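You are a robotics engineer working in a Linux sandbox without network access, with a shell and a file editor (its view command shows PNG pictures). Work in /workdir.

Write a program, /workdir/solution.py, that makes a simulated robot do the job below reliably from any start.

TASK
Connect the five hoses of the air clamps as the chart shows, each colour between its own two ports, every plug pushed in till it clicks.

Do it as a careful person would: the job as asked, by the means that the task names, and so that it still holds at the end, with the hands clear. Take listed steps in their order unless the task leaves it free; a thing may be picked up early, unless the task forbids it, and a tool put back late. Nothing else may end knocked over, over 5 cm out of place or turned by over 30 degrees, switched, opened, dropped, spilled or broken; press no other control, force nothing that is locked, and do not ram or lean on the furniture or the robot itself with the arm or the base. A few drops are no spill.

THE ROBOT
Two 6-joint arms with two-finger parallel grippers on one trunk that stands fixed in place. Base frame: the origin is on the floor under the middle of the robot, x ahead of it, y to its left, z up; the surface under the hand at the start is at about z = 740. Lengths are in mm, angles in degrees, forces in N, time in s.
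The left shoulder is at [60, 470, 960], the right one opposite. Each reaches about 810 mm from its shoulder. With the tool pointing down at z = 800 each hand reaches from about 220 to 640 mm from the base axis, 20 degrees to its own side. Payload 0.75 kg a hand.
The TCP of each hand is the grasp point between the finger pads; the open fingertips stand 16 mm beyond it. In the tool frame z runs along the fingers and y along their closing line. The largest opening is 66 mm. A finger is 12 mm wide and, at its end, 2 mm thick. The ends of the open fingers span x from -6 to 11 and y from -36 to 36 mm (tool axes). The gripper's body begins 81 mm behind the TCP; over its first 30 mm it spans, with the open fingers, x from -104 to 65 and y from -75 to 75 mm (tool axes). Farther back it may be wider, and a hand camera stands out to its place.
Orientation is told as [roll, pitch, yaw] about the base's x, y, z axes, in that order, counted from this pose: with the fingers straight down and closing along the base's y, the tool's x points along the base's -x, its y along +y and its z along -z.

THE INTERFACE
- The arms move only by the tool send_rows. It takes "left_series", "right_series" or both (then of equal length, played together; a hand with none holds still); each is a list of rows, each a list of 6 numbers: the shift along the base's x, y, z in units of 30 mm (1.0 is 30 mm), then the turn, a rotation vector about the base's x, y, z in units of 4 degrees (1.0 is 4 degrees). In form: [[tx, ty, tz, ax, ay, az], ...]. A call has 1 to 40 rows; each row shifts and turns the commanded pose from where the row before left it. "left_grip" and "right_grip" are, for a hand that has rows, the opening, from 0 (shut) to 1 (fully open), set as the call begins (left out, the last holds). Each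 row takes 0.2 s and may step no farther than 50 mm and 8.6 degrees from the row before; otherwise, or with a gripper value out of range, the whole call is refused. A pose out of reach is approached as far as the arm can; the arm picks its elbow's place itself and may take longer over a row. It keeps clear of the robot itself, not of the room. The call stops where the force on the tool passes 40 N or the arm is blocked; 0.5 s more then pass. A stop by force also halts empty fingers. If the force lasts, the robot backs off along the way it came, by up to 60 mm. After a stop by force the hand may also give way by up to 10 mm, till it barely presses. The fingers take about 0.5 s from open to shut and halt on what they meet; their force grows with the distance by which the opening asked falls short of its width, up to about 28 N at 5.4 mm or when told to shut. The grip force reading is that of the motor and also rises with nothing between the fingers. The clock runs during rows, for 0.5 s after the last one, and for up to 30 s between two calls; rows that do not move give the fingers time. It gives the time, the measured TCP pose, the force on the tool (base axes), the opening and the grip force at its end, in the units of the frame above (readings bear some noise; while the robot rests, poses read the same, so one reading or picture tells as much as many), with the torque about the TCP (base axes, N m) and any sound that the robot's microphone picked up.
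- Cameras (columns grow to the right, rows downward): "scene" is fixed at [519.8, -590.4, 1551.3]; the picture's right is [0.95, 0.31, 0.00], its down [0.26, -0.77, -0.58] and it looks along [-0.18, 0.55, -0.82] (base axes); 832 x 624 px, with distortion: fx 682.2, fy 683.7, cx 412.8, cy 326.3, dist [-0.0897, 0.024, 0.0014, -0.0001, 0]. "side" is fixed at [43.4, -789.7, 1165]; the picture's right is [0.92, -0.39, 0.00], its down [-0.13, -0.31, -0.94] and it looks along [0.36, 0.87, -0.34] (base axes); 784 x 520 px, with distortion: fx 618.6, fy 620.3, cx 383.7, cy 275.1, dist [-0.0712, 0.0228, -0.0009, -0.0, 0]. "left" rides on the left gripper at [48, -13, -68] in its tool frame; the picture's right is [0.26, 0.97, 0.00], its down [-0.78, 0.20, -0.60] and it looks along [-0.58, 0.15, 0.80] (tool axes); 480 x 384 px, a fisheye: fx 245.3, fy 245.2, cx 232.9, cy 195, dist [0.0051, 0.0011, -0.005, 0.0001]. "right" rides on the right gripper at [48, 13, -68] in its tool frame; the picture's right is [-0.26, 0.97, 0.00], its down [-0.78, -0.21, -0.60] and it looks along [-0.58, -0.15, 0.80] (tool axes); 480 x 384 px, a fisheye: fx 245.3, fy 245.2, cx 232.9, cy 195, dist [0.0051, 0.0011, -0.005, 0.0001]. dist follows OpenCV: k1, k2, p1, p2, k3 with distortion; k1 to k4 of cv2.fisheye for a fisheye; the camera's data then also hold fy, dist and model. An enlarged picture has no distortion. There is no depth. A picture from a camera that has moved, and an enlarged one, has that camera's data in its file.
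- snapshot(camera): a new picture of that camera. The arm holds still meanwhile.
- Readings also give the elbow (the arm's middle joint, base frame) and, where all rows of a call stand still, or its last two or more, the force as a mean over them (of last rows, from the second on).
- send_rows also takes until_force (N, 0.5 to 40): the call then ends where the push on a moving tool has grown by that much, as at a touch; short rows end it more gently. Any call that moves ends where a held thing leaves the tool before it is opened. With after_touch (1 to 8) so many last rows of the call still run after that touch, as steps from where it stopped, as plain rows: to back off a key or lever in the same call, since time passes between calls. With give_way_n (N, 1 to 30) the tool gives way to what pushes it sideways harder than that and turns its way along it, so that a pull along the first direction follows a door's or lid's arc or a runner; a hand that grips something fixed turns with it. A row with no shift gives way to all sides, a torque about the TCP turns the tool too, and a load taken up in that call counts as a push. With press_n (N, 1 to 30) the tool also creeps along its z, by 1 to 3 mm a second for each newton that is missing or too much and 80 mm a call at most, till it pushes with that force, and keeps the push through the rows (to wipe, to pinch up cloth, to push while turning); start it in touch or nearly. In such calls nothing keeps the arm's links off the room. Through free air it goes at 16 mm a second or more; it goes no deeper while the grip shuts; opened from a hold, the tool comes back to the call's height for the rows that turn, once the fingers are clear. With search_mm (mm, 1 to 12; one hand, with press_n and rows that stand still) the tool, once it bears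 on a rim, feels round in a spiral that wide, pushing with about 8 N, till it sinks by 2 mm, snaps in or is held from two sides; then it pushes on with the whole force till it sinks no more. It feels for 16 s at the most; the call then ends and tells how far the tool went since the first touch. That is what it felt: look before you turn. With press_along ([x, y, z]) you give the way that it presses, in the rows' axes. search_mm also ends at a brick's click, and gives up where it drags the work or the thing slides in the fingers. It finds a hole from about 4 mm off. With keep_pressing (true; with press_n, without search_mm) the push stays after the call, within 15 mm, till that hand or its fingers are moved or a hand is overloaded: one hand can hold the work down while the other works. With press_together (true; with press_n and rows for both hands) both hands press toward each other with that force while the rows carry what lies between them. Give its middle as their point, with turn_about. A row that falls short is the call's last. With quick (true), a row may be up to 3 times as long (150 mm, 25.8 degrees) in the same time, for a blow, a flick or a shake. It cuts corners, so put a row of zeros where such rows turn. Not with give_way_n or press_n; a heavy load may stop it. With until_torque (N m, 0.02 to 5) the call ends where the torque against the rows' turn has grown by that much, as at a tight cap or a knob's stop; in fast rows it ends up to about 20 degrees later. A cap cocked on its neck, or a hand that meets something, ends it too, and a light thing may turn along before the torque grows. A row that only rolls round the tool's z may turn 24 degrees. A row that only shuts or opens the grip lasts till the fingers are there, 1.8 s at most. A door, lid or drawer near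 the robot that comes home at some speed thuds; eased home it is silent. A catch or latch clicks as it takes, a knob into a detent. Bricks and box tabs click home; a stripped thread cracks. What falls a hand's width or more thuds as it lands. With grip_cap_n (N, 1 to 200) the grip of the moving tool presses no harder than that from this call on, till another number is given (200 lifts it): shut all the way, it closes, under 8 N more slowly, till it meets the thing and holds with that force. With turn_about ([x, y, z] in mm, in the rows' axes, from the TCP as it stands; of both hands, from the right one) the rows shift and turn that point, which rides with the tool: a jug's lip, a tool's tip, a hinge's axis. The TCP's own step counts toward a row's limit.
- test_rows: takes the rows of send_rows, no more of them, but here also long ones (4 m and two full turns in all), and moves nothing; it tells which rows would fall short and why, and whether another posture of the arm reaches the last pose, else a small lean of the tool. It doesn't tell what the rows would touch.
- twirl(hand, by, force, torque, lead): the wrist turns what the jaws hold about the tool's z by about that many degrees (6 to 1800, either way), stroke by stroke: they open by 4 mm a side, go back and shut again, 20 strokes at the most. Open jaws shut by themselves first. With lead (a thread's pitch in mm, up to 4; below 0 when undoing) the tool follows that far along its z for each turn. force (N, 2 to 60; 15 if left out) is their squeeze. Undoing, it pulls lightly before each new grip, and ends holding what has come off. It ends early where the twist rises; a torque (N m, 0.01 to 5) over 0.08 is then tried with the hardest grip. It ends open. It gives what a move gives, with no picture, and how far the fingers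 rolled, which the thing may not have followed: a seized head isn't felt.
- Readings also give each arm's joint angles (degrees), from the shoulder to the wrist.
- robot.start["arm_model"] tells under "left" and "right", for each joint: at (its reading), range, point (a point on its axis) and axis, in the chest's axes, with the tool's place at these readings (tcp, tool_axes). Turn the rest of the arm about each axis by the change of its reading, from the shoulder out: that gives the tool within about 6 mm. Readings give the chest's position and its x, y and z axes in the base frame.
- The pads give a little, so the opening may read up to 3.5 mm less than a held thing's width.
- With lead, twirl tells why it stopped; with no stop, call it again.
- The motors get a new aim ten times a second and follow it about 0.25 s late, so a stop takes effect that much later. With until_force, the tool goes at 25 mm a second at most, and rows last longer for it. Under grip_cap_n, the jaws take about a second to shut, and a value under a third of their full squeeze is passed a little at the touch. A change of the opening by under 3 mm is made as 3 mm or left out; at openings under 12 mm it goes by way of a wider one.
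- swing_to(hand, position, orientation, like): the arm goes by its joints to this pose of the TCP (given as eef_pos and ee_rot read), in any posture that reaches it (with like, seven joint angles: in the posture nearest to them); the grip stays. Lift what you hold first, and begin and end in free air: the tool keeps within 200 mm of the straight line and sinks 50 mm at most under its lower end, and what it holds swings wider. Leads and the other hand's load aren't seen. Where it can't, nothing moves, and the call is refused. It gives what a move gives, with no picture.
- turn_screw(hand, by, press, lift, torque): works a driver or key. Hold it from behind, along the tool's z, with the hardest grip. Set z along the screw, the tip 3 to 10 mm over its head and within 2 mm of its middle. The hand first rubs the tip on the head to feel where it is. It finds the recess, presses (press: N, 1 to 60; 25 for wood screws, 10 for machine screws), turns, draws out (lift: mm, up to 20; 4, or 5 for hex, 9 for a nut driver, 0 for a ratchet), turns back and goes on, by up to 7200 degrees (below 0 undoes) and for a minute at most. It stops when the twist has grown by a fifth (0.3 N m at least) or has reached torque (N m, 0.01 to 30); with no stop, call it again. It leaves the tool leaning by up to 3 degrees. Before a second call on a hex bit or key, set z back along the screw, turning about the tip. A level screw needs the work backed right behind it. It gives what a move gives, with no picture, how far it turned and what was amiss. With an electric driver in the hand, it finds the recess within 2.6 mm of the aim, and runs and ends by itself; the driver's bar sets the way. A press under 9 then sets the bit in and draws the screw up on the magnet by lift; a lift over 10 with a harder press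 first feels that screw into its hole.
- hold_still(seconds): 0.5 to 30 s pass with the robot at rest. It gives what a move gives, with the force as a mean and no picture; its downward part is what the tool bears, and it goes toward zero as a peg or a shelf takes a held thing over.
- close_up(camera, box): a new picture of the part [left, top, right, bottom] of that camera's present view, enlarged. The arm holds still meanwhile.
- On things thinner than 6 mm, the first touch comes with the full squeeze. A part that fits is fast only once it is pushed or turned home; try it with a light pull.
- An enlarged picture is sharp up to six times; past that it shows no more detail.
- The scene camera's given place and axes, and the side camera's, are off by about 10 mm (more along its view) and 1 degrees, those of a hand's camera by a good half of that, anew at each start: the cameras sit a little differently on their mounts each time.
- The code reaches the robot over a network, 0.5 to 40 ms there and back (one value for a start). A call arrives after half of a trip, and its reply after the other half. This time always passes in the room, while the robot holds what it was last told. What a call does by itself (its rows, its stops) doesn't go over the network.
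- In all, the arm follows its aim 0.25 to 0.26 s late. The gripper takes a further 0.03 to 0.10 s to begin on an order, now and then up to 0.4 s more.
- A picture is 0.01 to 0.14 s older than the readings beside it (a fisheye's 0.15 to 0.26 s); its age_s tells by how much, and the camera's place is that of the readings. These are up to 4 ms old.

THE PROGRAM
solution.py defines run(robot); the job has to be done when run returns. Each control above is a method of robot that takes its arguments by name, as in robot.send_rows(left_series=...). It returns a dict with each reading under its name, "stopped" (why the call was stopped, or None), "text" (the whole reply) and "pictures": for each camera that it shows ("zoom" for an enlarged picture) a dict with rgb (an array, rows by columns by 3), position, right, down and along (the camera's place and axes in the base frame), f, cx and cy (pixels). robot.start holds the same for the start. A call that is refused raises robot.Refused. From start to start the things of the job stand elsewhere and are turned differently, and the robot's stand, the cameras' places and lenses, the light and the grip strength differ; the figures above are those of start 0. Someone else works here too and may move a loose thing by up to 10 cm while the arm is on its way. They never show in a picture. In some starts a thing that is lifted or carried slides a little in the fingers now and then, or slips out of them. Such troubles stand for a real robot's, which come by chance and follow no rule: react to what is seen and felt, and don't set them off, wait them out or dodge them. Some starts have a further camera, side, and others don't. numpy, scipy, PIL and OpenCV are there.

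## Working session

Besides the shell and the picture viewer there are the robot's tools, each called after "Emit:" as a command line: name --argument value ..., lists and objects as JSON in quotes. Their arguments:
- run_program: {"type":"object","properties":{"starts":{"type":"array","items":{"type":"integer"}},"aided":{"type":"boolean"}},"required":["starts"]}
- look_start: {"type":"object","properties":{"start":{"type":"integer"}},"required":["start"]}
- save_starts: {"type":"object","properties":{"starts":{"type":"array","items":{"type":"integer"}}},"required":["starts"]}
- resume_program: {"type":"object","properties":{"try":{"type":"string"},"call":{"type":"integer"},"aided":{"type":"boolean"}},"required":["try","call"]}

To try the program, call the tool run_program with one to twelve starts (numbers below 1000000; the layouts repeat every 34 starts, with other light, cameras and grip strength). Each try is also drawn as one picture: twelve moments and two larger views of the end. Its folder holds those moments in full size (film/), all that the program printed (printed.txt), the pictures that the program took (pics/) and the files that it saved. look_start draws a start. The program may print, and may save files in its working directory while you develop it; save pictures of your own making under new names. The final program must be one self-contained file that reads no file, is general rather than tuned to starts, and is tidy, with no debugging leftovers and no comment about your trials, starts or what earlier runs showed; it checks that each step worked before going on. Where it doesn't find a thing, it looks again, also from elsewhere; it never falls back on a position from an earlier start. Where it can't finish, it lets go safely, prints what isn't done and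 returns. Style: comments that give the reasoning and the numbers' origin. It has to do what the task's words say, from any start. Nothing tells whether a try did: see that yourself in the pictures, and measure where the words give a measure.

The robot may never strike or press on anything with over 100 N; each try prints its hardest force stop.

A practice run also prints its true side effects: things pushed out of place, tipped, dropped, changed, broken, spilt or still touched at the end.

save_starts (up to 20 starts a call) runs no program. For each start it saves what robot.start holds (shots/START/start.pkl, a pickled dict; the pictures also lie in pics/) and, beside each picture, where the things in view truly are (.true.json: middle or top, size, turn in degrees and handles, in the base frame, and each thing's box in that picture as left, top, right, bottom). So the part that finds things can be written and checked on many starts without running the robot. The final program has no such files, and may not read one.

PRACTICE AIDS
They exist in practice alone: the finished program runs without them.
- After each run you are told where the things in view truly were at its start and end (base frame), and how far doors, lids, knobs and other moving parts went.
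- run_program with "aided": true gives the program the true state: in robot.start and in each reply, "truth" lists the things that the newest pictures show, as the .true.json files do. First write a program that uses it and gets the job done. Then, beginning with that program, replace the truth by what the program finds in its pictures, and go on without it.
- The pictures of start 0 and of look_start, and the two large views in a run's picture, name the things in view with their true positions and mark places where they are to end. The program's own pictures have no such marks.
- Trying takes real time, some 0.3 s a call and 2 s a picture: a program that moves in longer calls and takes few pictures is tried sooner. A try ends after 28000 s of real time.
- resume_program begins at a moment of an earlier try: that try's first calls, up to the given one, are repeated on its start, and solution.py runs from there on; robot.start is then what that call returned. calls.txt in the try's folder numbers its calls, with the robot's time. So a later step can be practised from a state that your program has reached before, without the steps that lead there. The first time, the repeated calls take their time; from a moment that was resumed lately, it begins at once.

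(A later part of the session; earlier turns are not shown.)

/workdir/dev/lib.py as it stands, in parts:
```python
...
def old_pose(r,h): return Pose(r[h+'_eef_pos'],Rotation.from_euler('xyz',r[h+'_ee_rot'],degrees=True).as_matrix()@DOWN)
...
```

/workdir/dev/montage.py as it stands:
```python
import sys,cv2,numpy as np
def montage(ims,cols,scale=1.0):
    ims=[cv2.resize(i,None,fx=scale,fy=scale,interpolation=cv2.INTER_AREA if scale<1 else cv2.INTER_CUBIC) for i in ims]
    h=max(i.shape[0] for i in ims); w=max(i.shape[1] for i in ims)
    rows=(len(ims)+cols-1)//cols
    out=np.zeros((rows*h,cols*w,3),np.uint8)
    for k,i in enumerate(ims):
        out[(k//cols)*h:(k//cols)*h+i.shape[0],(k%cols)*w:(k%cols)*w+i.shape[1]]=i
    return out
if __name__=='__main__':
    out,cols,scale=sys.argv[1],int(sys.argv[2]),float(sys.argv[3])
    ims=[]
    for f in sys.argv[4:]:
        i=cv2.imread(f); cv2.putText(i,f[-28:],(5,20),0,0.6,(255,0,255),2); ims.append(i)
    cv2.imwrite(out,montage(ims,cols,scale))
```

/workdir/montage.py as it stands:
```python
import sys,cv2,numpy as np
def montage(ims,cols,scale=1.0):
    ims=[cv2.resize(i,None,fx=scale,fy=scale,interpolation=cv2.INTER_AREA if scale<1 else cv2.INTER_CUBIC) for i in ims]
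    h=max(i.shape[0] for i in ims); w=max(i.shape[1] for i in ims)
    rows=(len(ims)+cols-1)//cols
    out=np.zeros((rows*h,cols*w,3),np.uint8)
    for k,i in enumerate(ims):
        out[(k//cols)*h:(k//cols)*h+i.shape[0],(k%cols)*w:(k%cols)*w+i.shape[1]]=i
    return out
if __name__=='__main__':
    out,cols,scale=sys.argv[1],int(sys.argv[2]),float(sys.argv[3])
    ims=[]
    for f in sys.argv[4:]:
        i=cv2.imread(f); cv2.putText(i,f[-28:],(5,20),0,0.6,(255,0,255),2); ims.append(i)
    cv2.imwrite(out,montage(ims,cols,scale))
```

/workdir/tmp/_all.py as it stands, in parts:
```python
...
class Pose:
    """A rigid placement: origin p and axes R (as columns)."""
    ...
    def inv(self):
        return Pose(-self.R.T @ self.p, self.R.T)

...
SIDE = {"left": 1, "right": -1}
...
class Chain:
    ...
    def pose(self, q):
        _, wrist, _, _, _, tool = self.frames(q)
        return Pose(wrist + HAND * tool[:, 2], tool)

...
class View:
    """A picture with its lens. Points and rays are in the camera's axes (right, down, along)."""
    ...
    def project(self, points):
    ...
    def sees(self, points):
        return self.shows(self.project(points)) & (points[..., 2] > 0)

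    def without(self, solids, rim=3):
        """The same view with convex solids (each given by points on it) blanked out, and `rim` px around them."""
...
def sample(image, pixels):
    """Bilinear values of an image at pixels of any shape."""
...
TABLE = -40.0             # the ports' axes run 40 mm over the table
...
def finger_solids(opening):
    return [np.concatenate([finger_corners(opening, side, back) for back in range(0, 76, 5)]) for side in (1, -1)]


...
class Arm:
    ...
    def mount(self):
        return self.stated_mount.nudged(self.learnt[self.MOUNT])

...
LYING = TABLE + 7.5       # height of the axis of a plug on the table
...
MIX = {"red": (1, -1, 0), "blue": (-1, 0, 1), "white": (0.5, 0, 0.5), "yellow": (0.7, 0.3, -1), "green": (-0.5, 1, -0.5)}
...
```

```bash
cd /workdir && cat > dev/t_ortho.py <<'EOF'
from lib import *
def load(s):
    out,truth,O=pickle.load(open(f'runs/015_start{s}/out.pkl','rb')); V=[]
    for h,pic,cp,cR,tp,tR,op in out:
        v=View(pic); v.pose=Pose(cp,cR); mount=Pose(tp,tR).inv()@v.pose
        v=v.without([mount.inv()(s) for s in finger_solids(op)]); v.hand=h; V.append(v)
    return V,truth,O
xs=np.arange(30,-300,-1.); ys=np.arange(520,-520,-1.)
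def ortho(v,z=TABLE+4):
    P=np.stack(np.broadcast_arrays(xs[:,None],ys[None,:],z),-1); c=v.pose.inv()(P); px=v.project(c)
    return sample(v.rgb,px),v.sees(c)
if __name__=='__main__':
    ims=[]
    for s in (9,14,15,21):
        V,truth,O=load(s)
        print(len(V),[v.rgb.shape for v in V[:2]],[round(v.f[0]) for v in V[:2]])
        row=np.zeros((len(xs),len(ys),3),'u1')
        for v in V:
            if v.fisheye is None or abs(v.pose.p[2]+40)<370: continue
            im,ok=ortho(v); ok&=(ys[None]*SIDE[v.hand]>0); row[ok]=im[ok]
        ims.append(row[...,::-1])
    cv2.imwrite('tmp/a.png',np.vstack(ims))
EOF
python dev/t_ortho.py
```

```text
12 [(384, 480, 3), (480, 480, 3)] [245, 270]
12 [(384, 480, 3), (480, 480, 3)] [245, 270]
12 [(384, 480, 3), (480, 480, 3)] [245, 270]
12 [(384, 480, 3), (480, 480, 3)] [245, 270]
```

View /workdir/tmp/a.png

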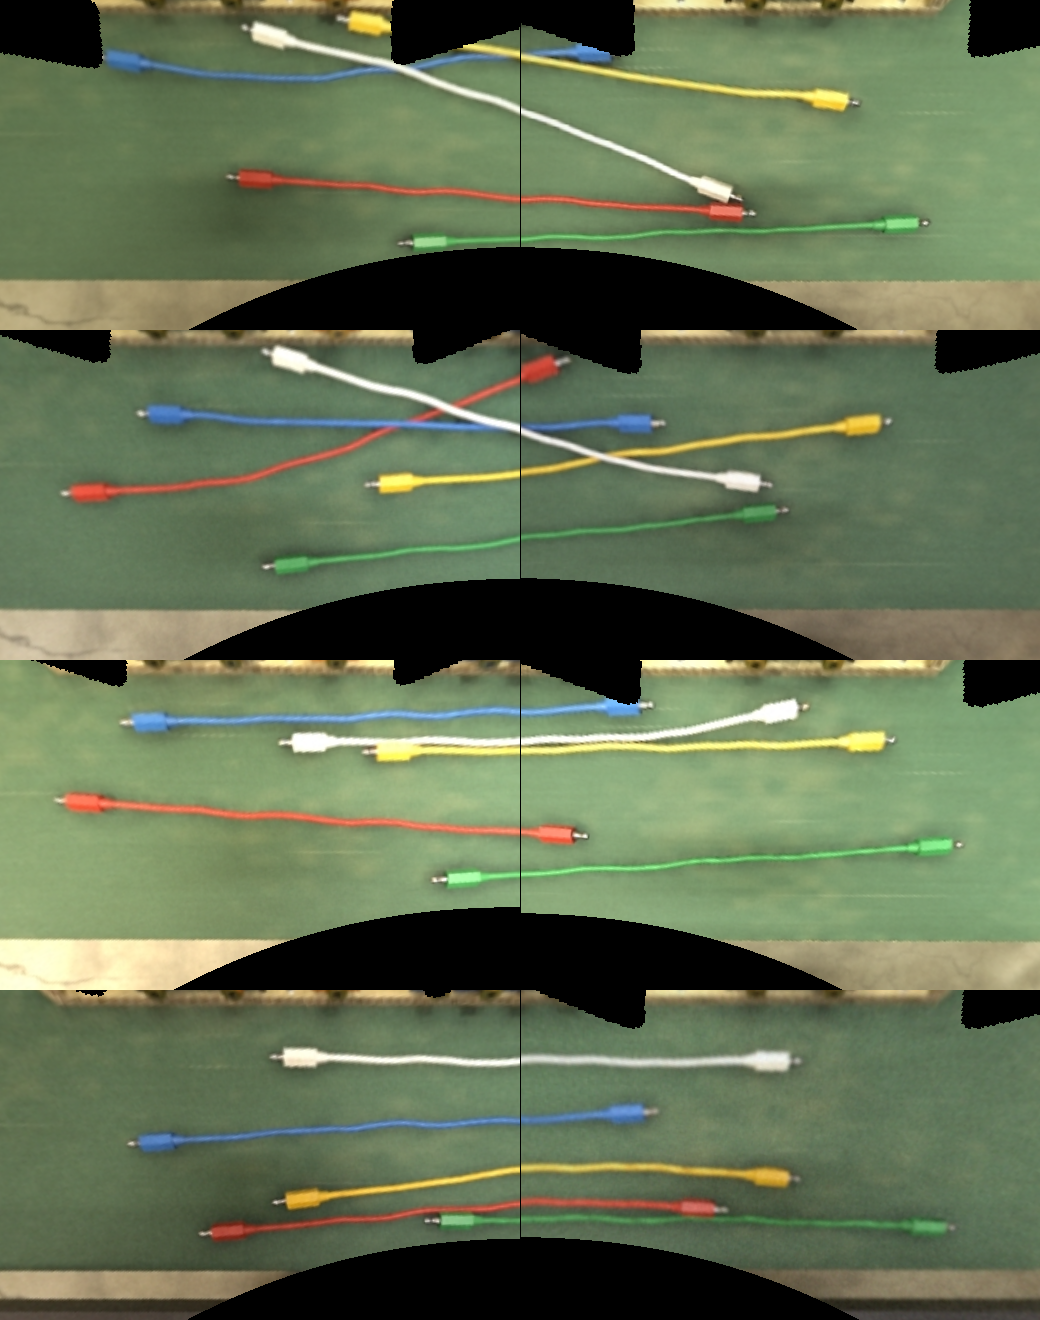

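```bash
cd /workdir && cat > dev/t_col.py <<'EOF'
from t_ortho import *
for s in (8,9,14,15,21,27):
    V,truth,O=load(s)
    for v in V[4:5]+V[10:11]:
        im,ok=ortho(v,LYING+6); L=np.log(im.astype('f4')+10)
        tab=ok&(xs[:,None]>-235)&(xs[:,None]<0)
        base=np.median(L[tab],0); out=f'{s} {v.hand[0]} {np.exp(base).astype(int)-10} '
        for c in MIX:
            for t in truth:
                if t['name']==c+' hose plug':
                    p=np.array(t['centre'])-O; i,j=int(30-p[0]),int(520-p[1])
                    if p[1]*SIDE[v.hand]>0 and ok[i,j]: out+=f' {c[0]}{np.median(L[i-2:i+3,j-6:j+7].reshape(-1,3),0)-base}'
        print(out)
EOF
python dev/t_col.py
python - <<'EOF'
import sys; sys.path.insert(0,'/workdir/dev')
from lib import *
ims=[cv2.resize(cv2.imread(glob.glob(f'/workdir/shots/{s}/pics/*_scene.png')[0]),(208,156),interpolation=cv2.INTER_AREA) for s in range(34)]
cv2.imwrite('/workdir/tmp/a.png',montage(ims,6))
EOF
```

```text
8 r [101 127  96]  r[ 0.85 -0.09  0.04] b[-0.06  0.16  0.8 ] w[0.86 0.66 0.89] y[0.86 0.65 0.08] g[0.   0.34 0.16]
8 l [80 96 72]  r[ 0.68 -0.23 -0.14] b[-0.23  0.06  0.75] w[0.89 0.66 0.81] y[ 0.84  0.42 -0.45] g[0.09 0.35 0.27]
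9 r [117 140 101]  r[ 0.67 -0.12  0.02] b[-0.13  0.09  0.73] w[0.74 0.56 0.8 ] y[0.74 0.55 0.17] g[0.19 0.43 0.29]
9 l [100 120  82]  r[ 0.57 -0.47 -0.42] b[-0.26  0.03  0.7 ] w[0.88 0.7  0.94] y[0.88 0.62 0.06] g[0.42 0.55 0.52]
14 r [ 90 110  84]  r[ 0.76 -0.39 -0.38] b[-0.03  0.18  0.8 ] w[0.95 0.75 0.96] y[ 0.94  0.57 -0.22] g[-0.03  0.29  0.07]
14 l [100 122  92]  r[ 0.81 -0.32 -0.3 ] b[-0.22  0.03  0.7 ] w[0.88 0.69 0.92] y[0.88 0.69 0.23] g[-0.03  0.32  0.08]
15 r [132 163 117]  r[ 0.62 -0.1   0.02] b[-0.09  0.15  0.74] w[0.62 0.43 0.74] y[0.62 0.43 0.16] g[0.04 0.37 0.2 ]
15 l [138 161 115]  r[ 0.58 -0.3  -0.26] b[-0.31 -0.02  0.64] w[0.58 0.43 0.75] y[0.58 0.43 0.28] g[0.23 0.43 0.39]
21 r [ 96 115  88]  r[ 0.68 -0.12  0.02] b[0.   0.17 0.79] w[0.85 0.68 0.88] y[ 0.79  0.4  -0.24] g[-0.02  0.31  0.11]
21 l [ 96 113  82]  r[ 0.56 -0.41 -0.31] b[-0.09  0.11  0.77] w[0.92 0.76 0.94] y[ 0.84  0.44 -0.3 ] g[0.33 0.51 0.46]
27 r [135 168 126]  r[0.6  0.01 0.16] b[0.07 0.2  0.67] w[0.6  0.4  0.67] y[0.6  0.4  0.41] g[0.1  0.29 0.17]
27 l [125 152 110]  r[ 0.66 -0.39 -0.37] b[-0.21  0.04  0.68] w[0.67 0.49 0.79] y[0.67 0.49 0.13] g[0.11 0.34 0.2 ]
```

View /workdir/tmp/a.png

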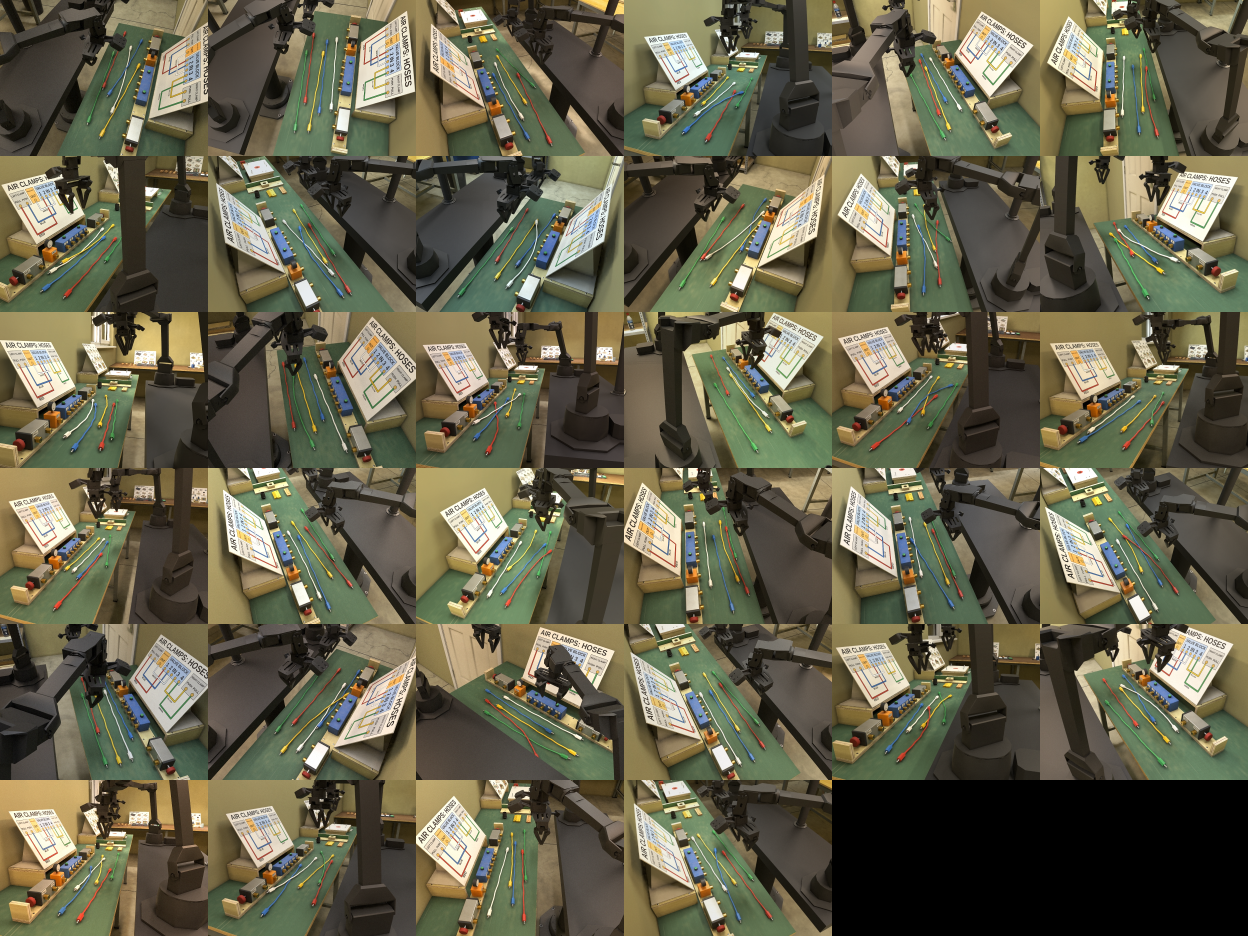

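```bash
cd /workdir && cat > dev/t_body.py <<'EOF'
from lib import *
def proj(p,P):
    R=np.stack([p['right'],p['down'],p['along']],1); c=(P-np.array(p['position']))@R
    K=np.array([[p['f'],0,p['cx']],[0,p.get('fy',p['f']),p['cy']],[0,0,1]])
    return cv2.projectPoints(c.reshape(-1,3),np.zeros(3),np.zeros(3),K,np.array(p.get('dist',[0]*5),float))[0].reshape(-1,2)
ims=[]
for s,cam,h in ((0,'side','right'),(1,'side','right'),(5,'side','right'),(2,'side','left'),(10,'side','right'),(6,'scene','left'),(3,'scene','left'),(18,'scene','left')):
    st=pickle.load(open(f'shots/{s}/start.pkl','rb')); p=st['pictures'][cam]; T=old_pose(st,h)
    c=proj(p,T([0,0,-70]))[0]; k=3; r=60*1.0
    M=np.array([[k,0,-k*(c[0]-r*1.1)],[0,k,-k*(c[1]-r*1.3)]]); im=cv2.warpAffine((255*(p['rgb'][...,::-1]/255.)**.5).astype('u1'),M,(400,460),flags=cv2.INTER_CUBIC)
    def line(a,b,col):
        q=proj(p,T(np.array([a,b],float)))@M[:,:2].T+M[:,2]; cv2.line(im,tuple(q[0].astype(int)),tuple(q[1].astype(int)),col,1,cv2.LINE_AA)
    B=[(-104,-75,-81),(65,-75,-81),(65,75,-81),(-104,75,-81)]
    for i in range(4): line(B[i],B[(i+1)%4],(0,0,255))
    line((0,0,0),(40,0,0),(255,0,0)); line((0,0,0),(0,40,0),(0,255,0)); line((0,0,0),(0,0,-81),(0,255,255))
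    ims.append(im)
cv2.imwrite('tmp/a.png',montage(ims,4))
EOF
python dev/t_body.py
```

```text
(no output)
```

View /workdir/tmp/a.png

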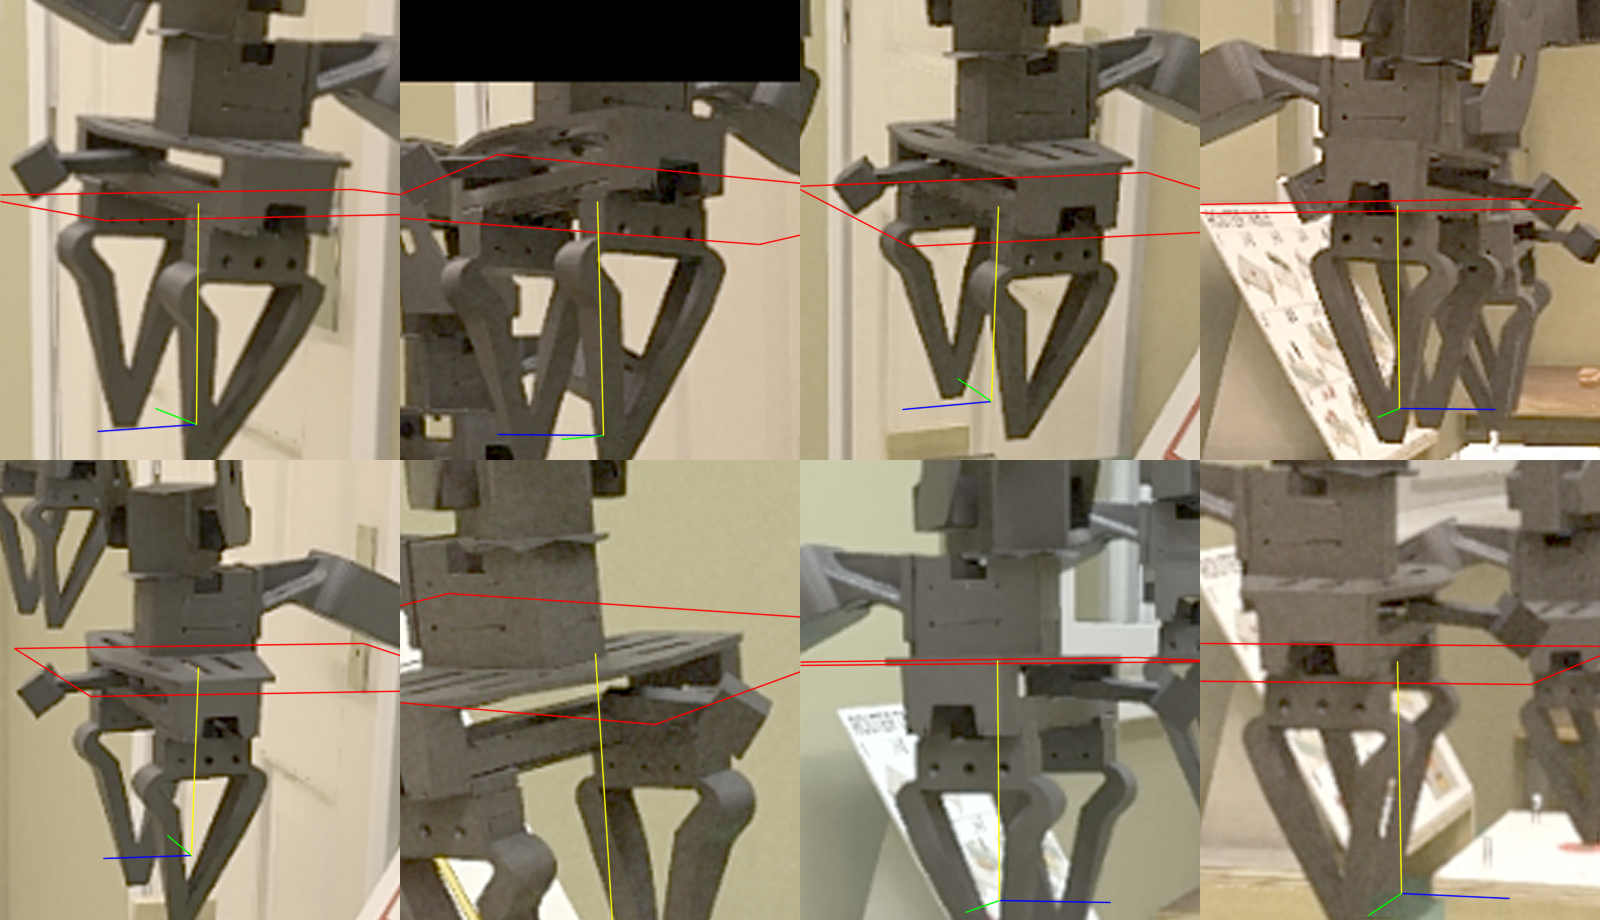

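```bash
cd /workdir && sed -i 's/k=3; r=60\*1.0/k=1.8; r=120/; s/(400,460)/(480,400)/; s/r\*1.3/r*1.0/' dev/t_body.py && sed -i "s/((0,'side','right'),(1,'side','right'),(5,'side','right'),(2,'side','left'),(10,'side','right'),(6,'scene','left'),(3,'scene','left'),(18,'scene','left'))/((0,'side','right'),(5,'side','right'),(3,'scene','left'),(26,'scene','right'),(0,'scene','right'),(25,'scene','right'))/; s/montage(ims,4)/montage(ims,3)/" dev/t_body.py && python dev/t_body.py
```

```text
(no output)
```

View /workdir/tmp/a.png

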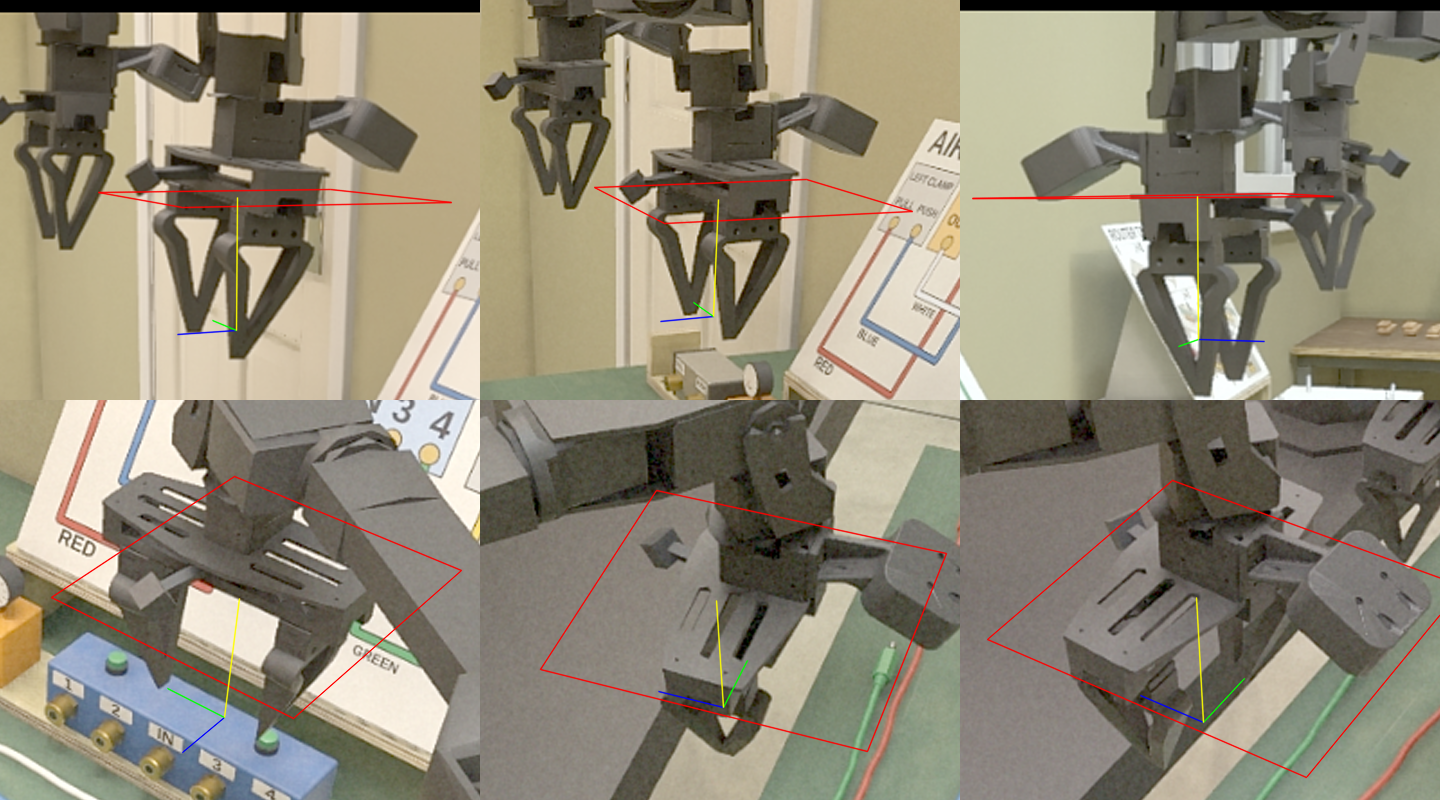

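```bash
cd /workdir && python - <<'EOF'
import sys; sys.path.insert(0,'/workdir/dev')
from t_ortho import *
V,truth,O=load(9)
print(O)
for t in truth: print({k:v for k,v in t.items() if k!='box'})
EOF
ls runs/015_start9 runs/015_start9/pics | head -80
```

```text
[503. -35. 780.]
{'name': 'green air hose', 'centre': [299.0, -177.0, 744.0], 'corners': [[290.0, 33.0, 747.0], [307.0, -387.0, 747.0], [307.0, -387.0, 747.0], [290.0, 33.0, 747.0]], 'top_z': 748.0}
{'name': 'green hose plug', 'centre': [289.0, 59.0, 747.0], 'size': [15.0, 17.0, 56.0], 'yaw': -49.0, 'tilt': 90, 'foot_top_z': [740.0, 755.0]}
{'name': 'green hose plug', 'centre': [308.0, -413.0, 747.0], 'size': [15.0, 17.0, 56.0], 'yaw': 23.0, 'tilt': 90, 'foot_top_z': [740.0, 755.0]}
{'name': 'red air hose', 'centre': [336.0, -6.0, 744.0], 'corners': [[322.0, -215.0, 747.0], [322.0, -215.0, 747.0], [351.0, 204.0, 747.0], [351.0, 204.0, 747.0]], 'top_z': 748.0}
{'name': 'red hose plug', 'centre': [352.0, 230.0, 747.0], 'size': [15.0, 17.0, 56.0], 'yaw': -40.0, 'tilt': 90, 'foot_top_z': [740.0, 755.0]}
{'name': 'red hose plug', 'centre': [320.0, -241.0, 747.0], 'size': [15.0, 17.0, 56.0], 'yaw': -3.0, 'tilt': 90, 'foot_top_z': [740.0, 755.0]}
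{'name': 'yellow air hose', 'centre': [463.0, -110.0, 746.0], 'corners': [[435.0, -318.0, 747.0], [435.0, -318.0, 747.0], [501.0, 96.0, 747.0], [501.0, 96.0, 747.0]], 'top_z': 749.0}
{'name': 'yellow hose plug', 'centre': [506.0, 122.0, 747.0], 'size': [15.0, 17.0, 56.0], 'yaw': 170.0, 'tilt': 90, 'foot_top_z': [736.0, 759.0]}
{'name': 'yellow hose plug', 'centre': [431.0, -344.0, 747.0], 'size': [15.0, 17.0, 56.0], 'yaw': -8.0, 'tilt': 90, 'foot_top_z': [736.0, 759.0]}
{'name': 'blue air hose', 'centre': [464.0, 123.0, 744.0], 'corners': [[464.0, 332.0, 747.0], [478.0, -86.0, 747.0], [478.0, -86.0, 747.0], [464.0, 332.0, 747.0]], 'top_z': 748.0}
{'name': 'blue hose plug', 'centre': [468.0, 358.0, 747.0], 'size': [15.0, 17.0, 56.0], 'yaw': 7.0, 'tilt': 90, 'foot_top_z': [740.0, 755.0]}
{'name': 'blue hose plug', 'centre': [478.0, -112.0, 747.0], 'size': [15.0, 17.0, 56.0], 'yaw': 44.0, 'tilt': 90, 'foot_top_z': [740.0, 755.0]}
{'name': 'white air hose', 'centre': [426.0, -10.0, 746.0], 'corners': [[351.0, -206.0, 747.0], [351.0, -206.0, 747.0], [486.0, 191.0, 747.0], [486.0, 191.0, 747.0]], 'top_z': 749.0}
{'name': 'white hose plug', 'centre': [494.0, 216.0, 748.0], 'size': [15.0, 17.0, 56.0], 'yaw': -16.0, 'tilt': 90, 'foot_top_z': [736.0, 759.0]}
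{'name': 'white hose plug', 'centre': [342.0, -230.0, 747.0], 'size': [15.0, 17.0, 56.0], 'yaw': 159.0, 'tilt': 90, 'foot_top_z': [736.0, 759.0]}
{'name': 'hose chart', 'centre': [693.0, -35.0, 963.0], 'size': [420.0, 193.0, 265.0], 'yaw': -90.0, 'tilt': 0, 'foot_top_z': [830.0, 1095.0]}
runs/015_start9:
calls.txt
dev.txt
film
film.png
log.pkl
out.pkl
pics
printed.txt
solution.py

runs/015_start9/pics:
000_left.json
000_left.png
000_right.json
000_right.png
000_scene.json
000_scene.png
000_side.json
000_side.png
004_zoom.json
004_zoom.png
005_right.json
005_right.png
007_right.json
007_right.png
010_right.json
010_right.png
013_right.json
013_right.png
016_right.json
016_right.png
018_right.json
018_right.png
021_right.json
021_right.png
022_zoom.json
022_zoom.png
024_right.json
024_right.png
025_zoom.json
025_zoom.png
027_right.json
027_right.png
028_zoom.json
028_zoom.png
032_zoom.json
032_zoom.png
033_left.json
033_left.png
036_left.json
036_left.png
038_left.json
038_left.png
041_left.json
041_left.png
043_left.json
043_left.png
046_left.json
046_left.png
048_left.json
048_left.png
049_zoom.json
049_zoom.png
052_left.json
052_left.png
053_zoom.json
053_zoom.png
055_left.json
055_left.png
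056_zoom.json
056_zoom.png
```

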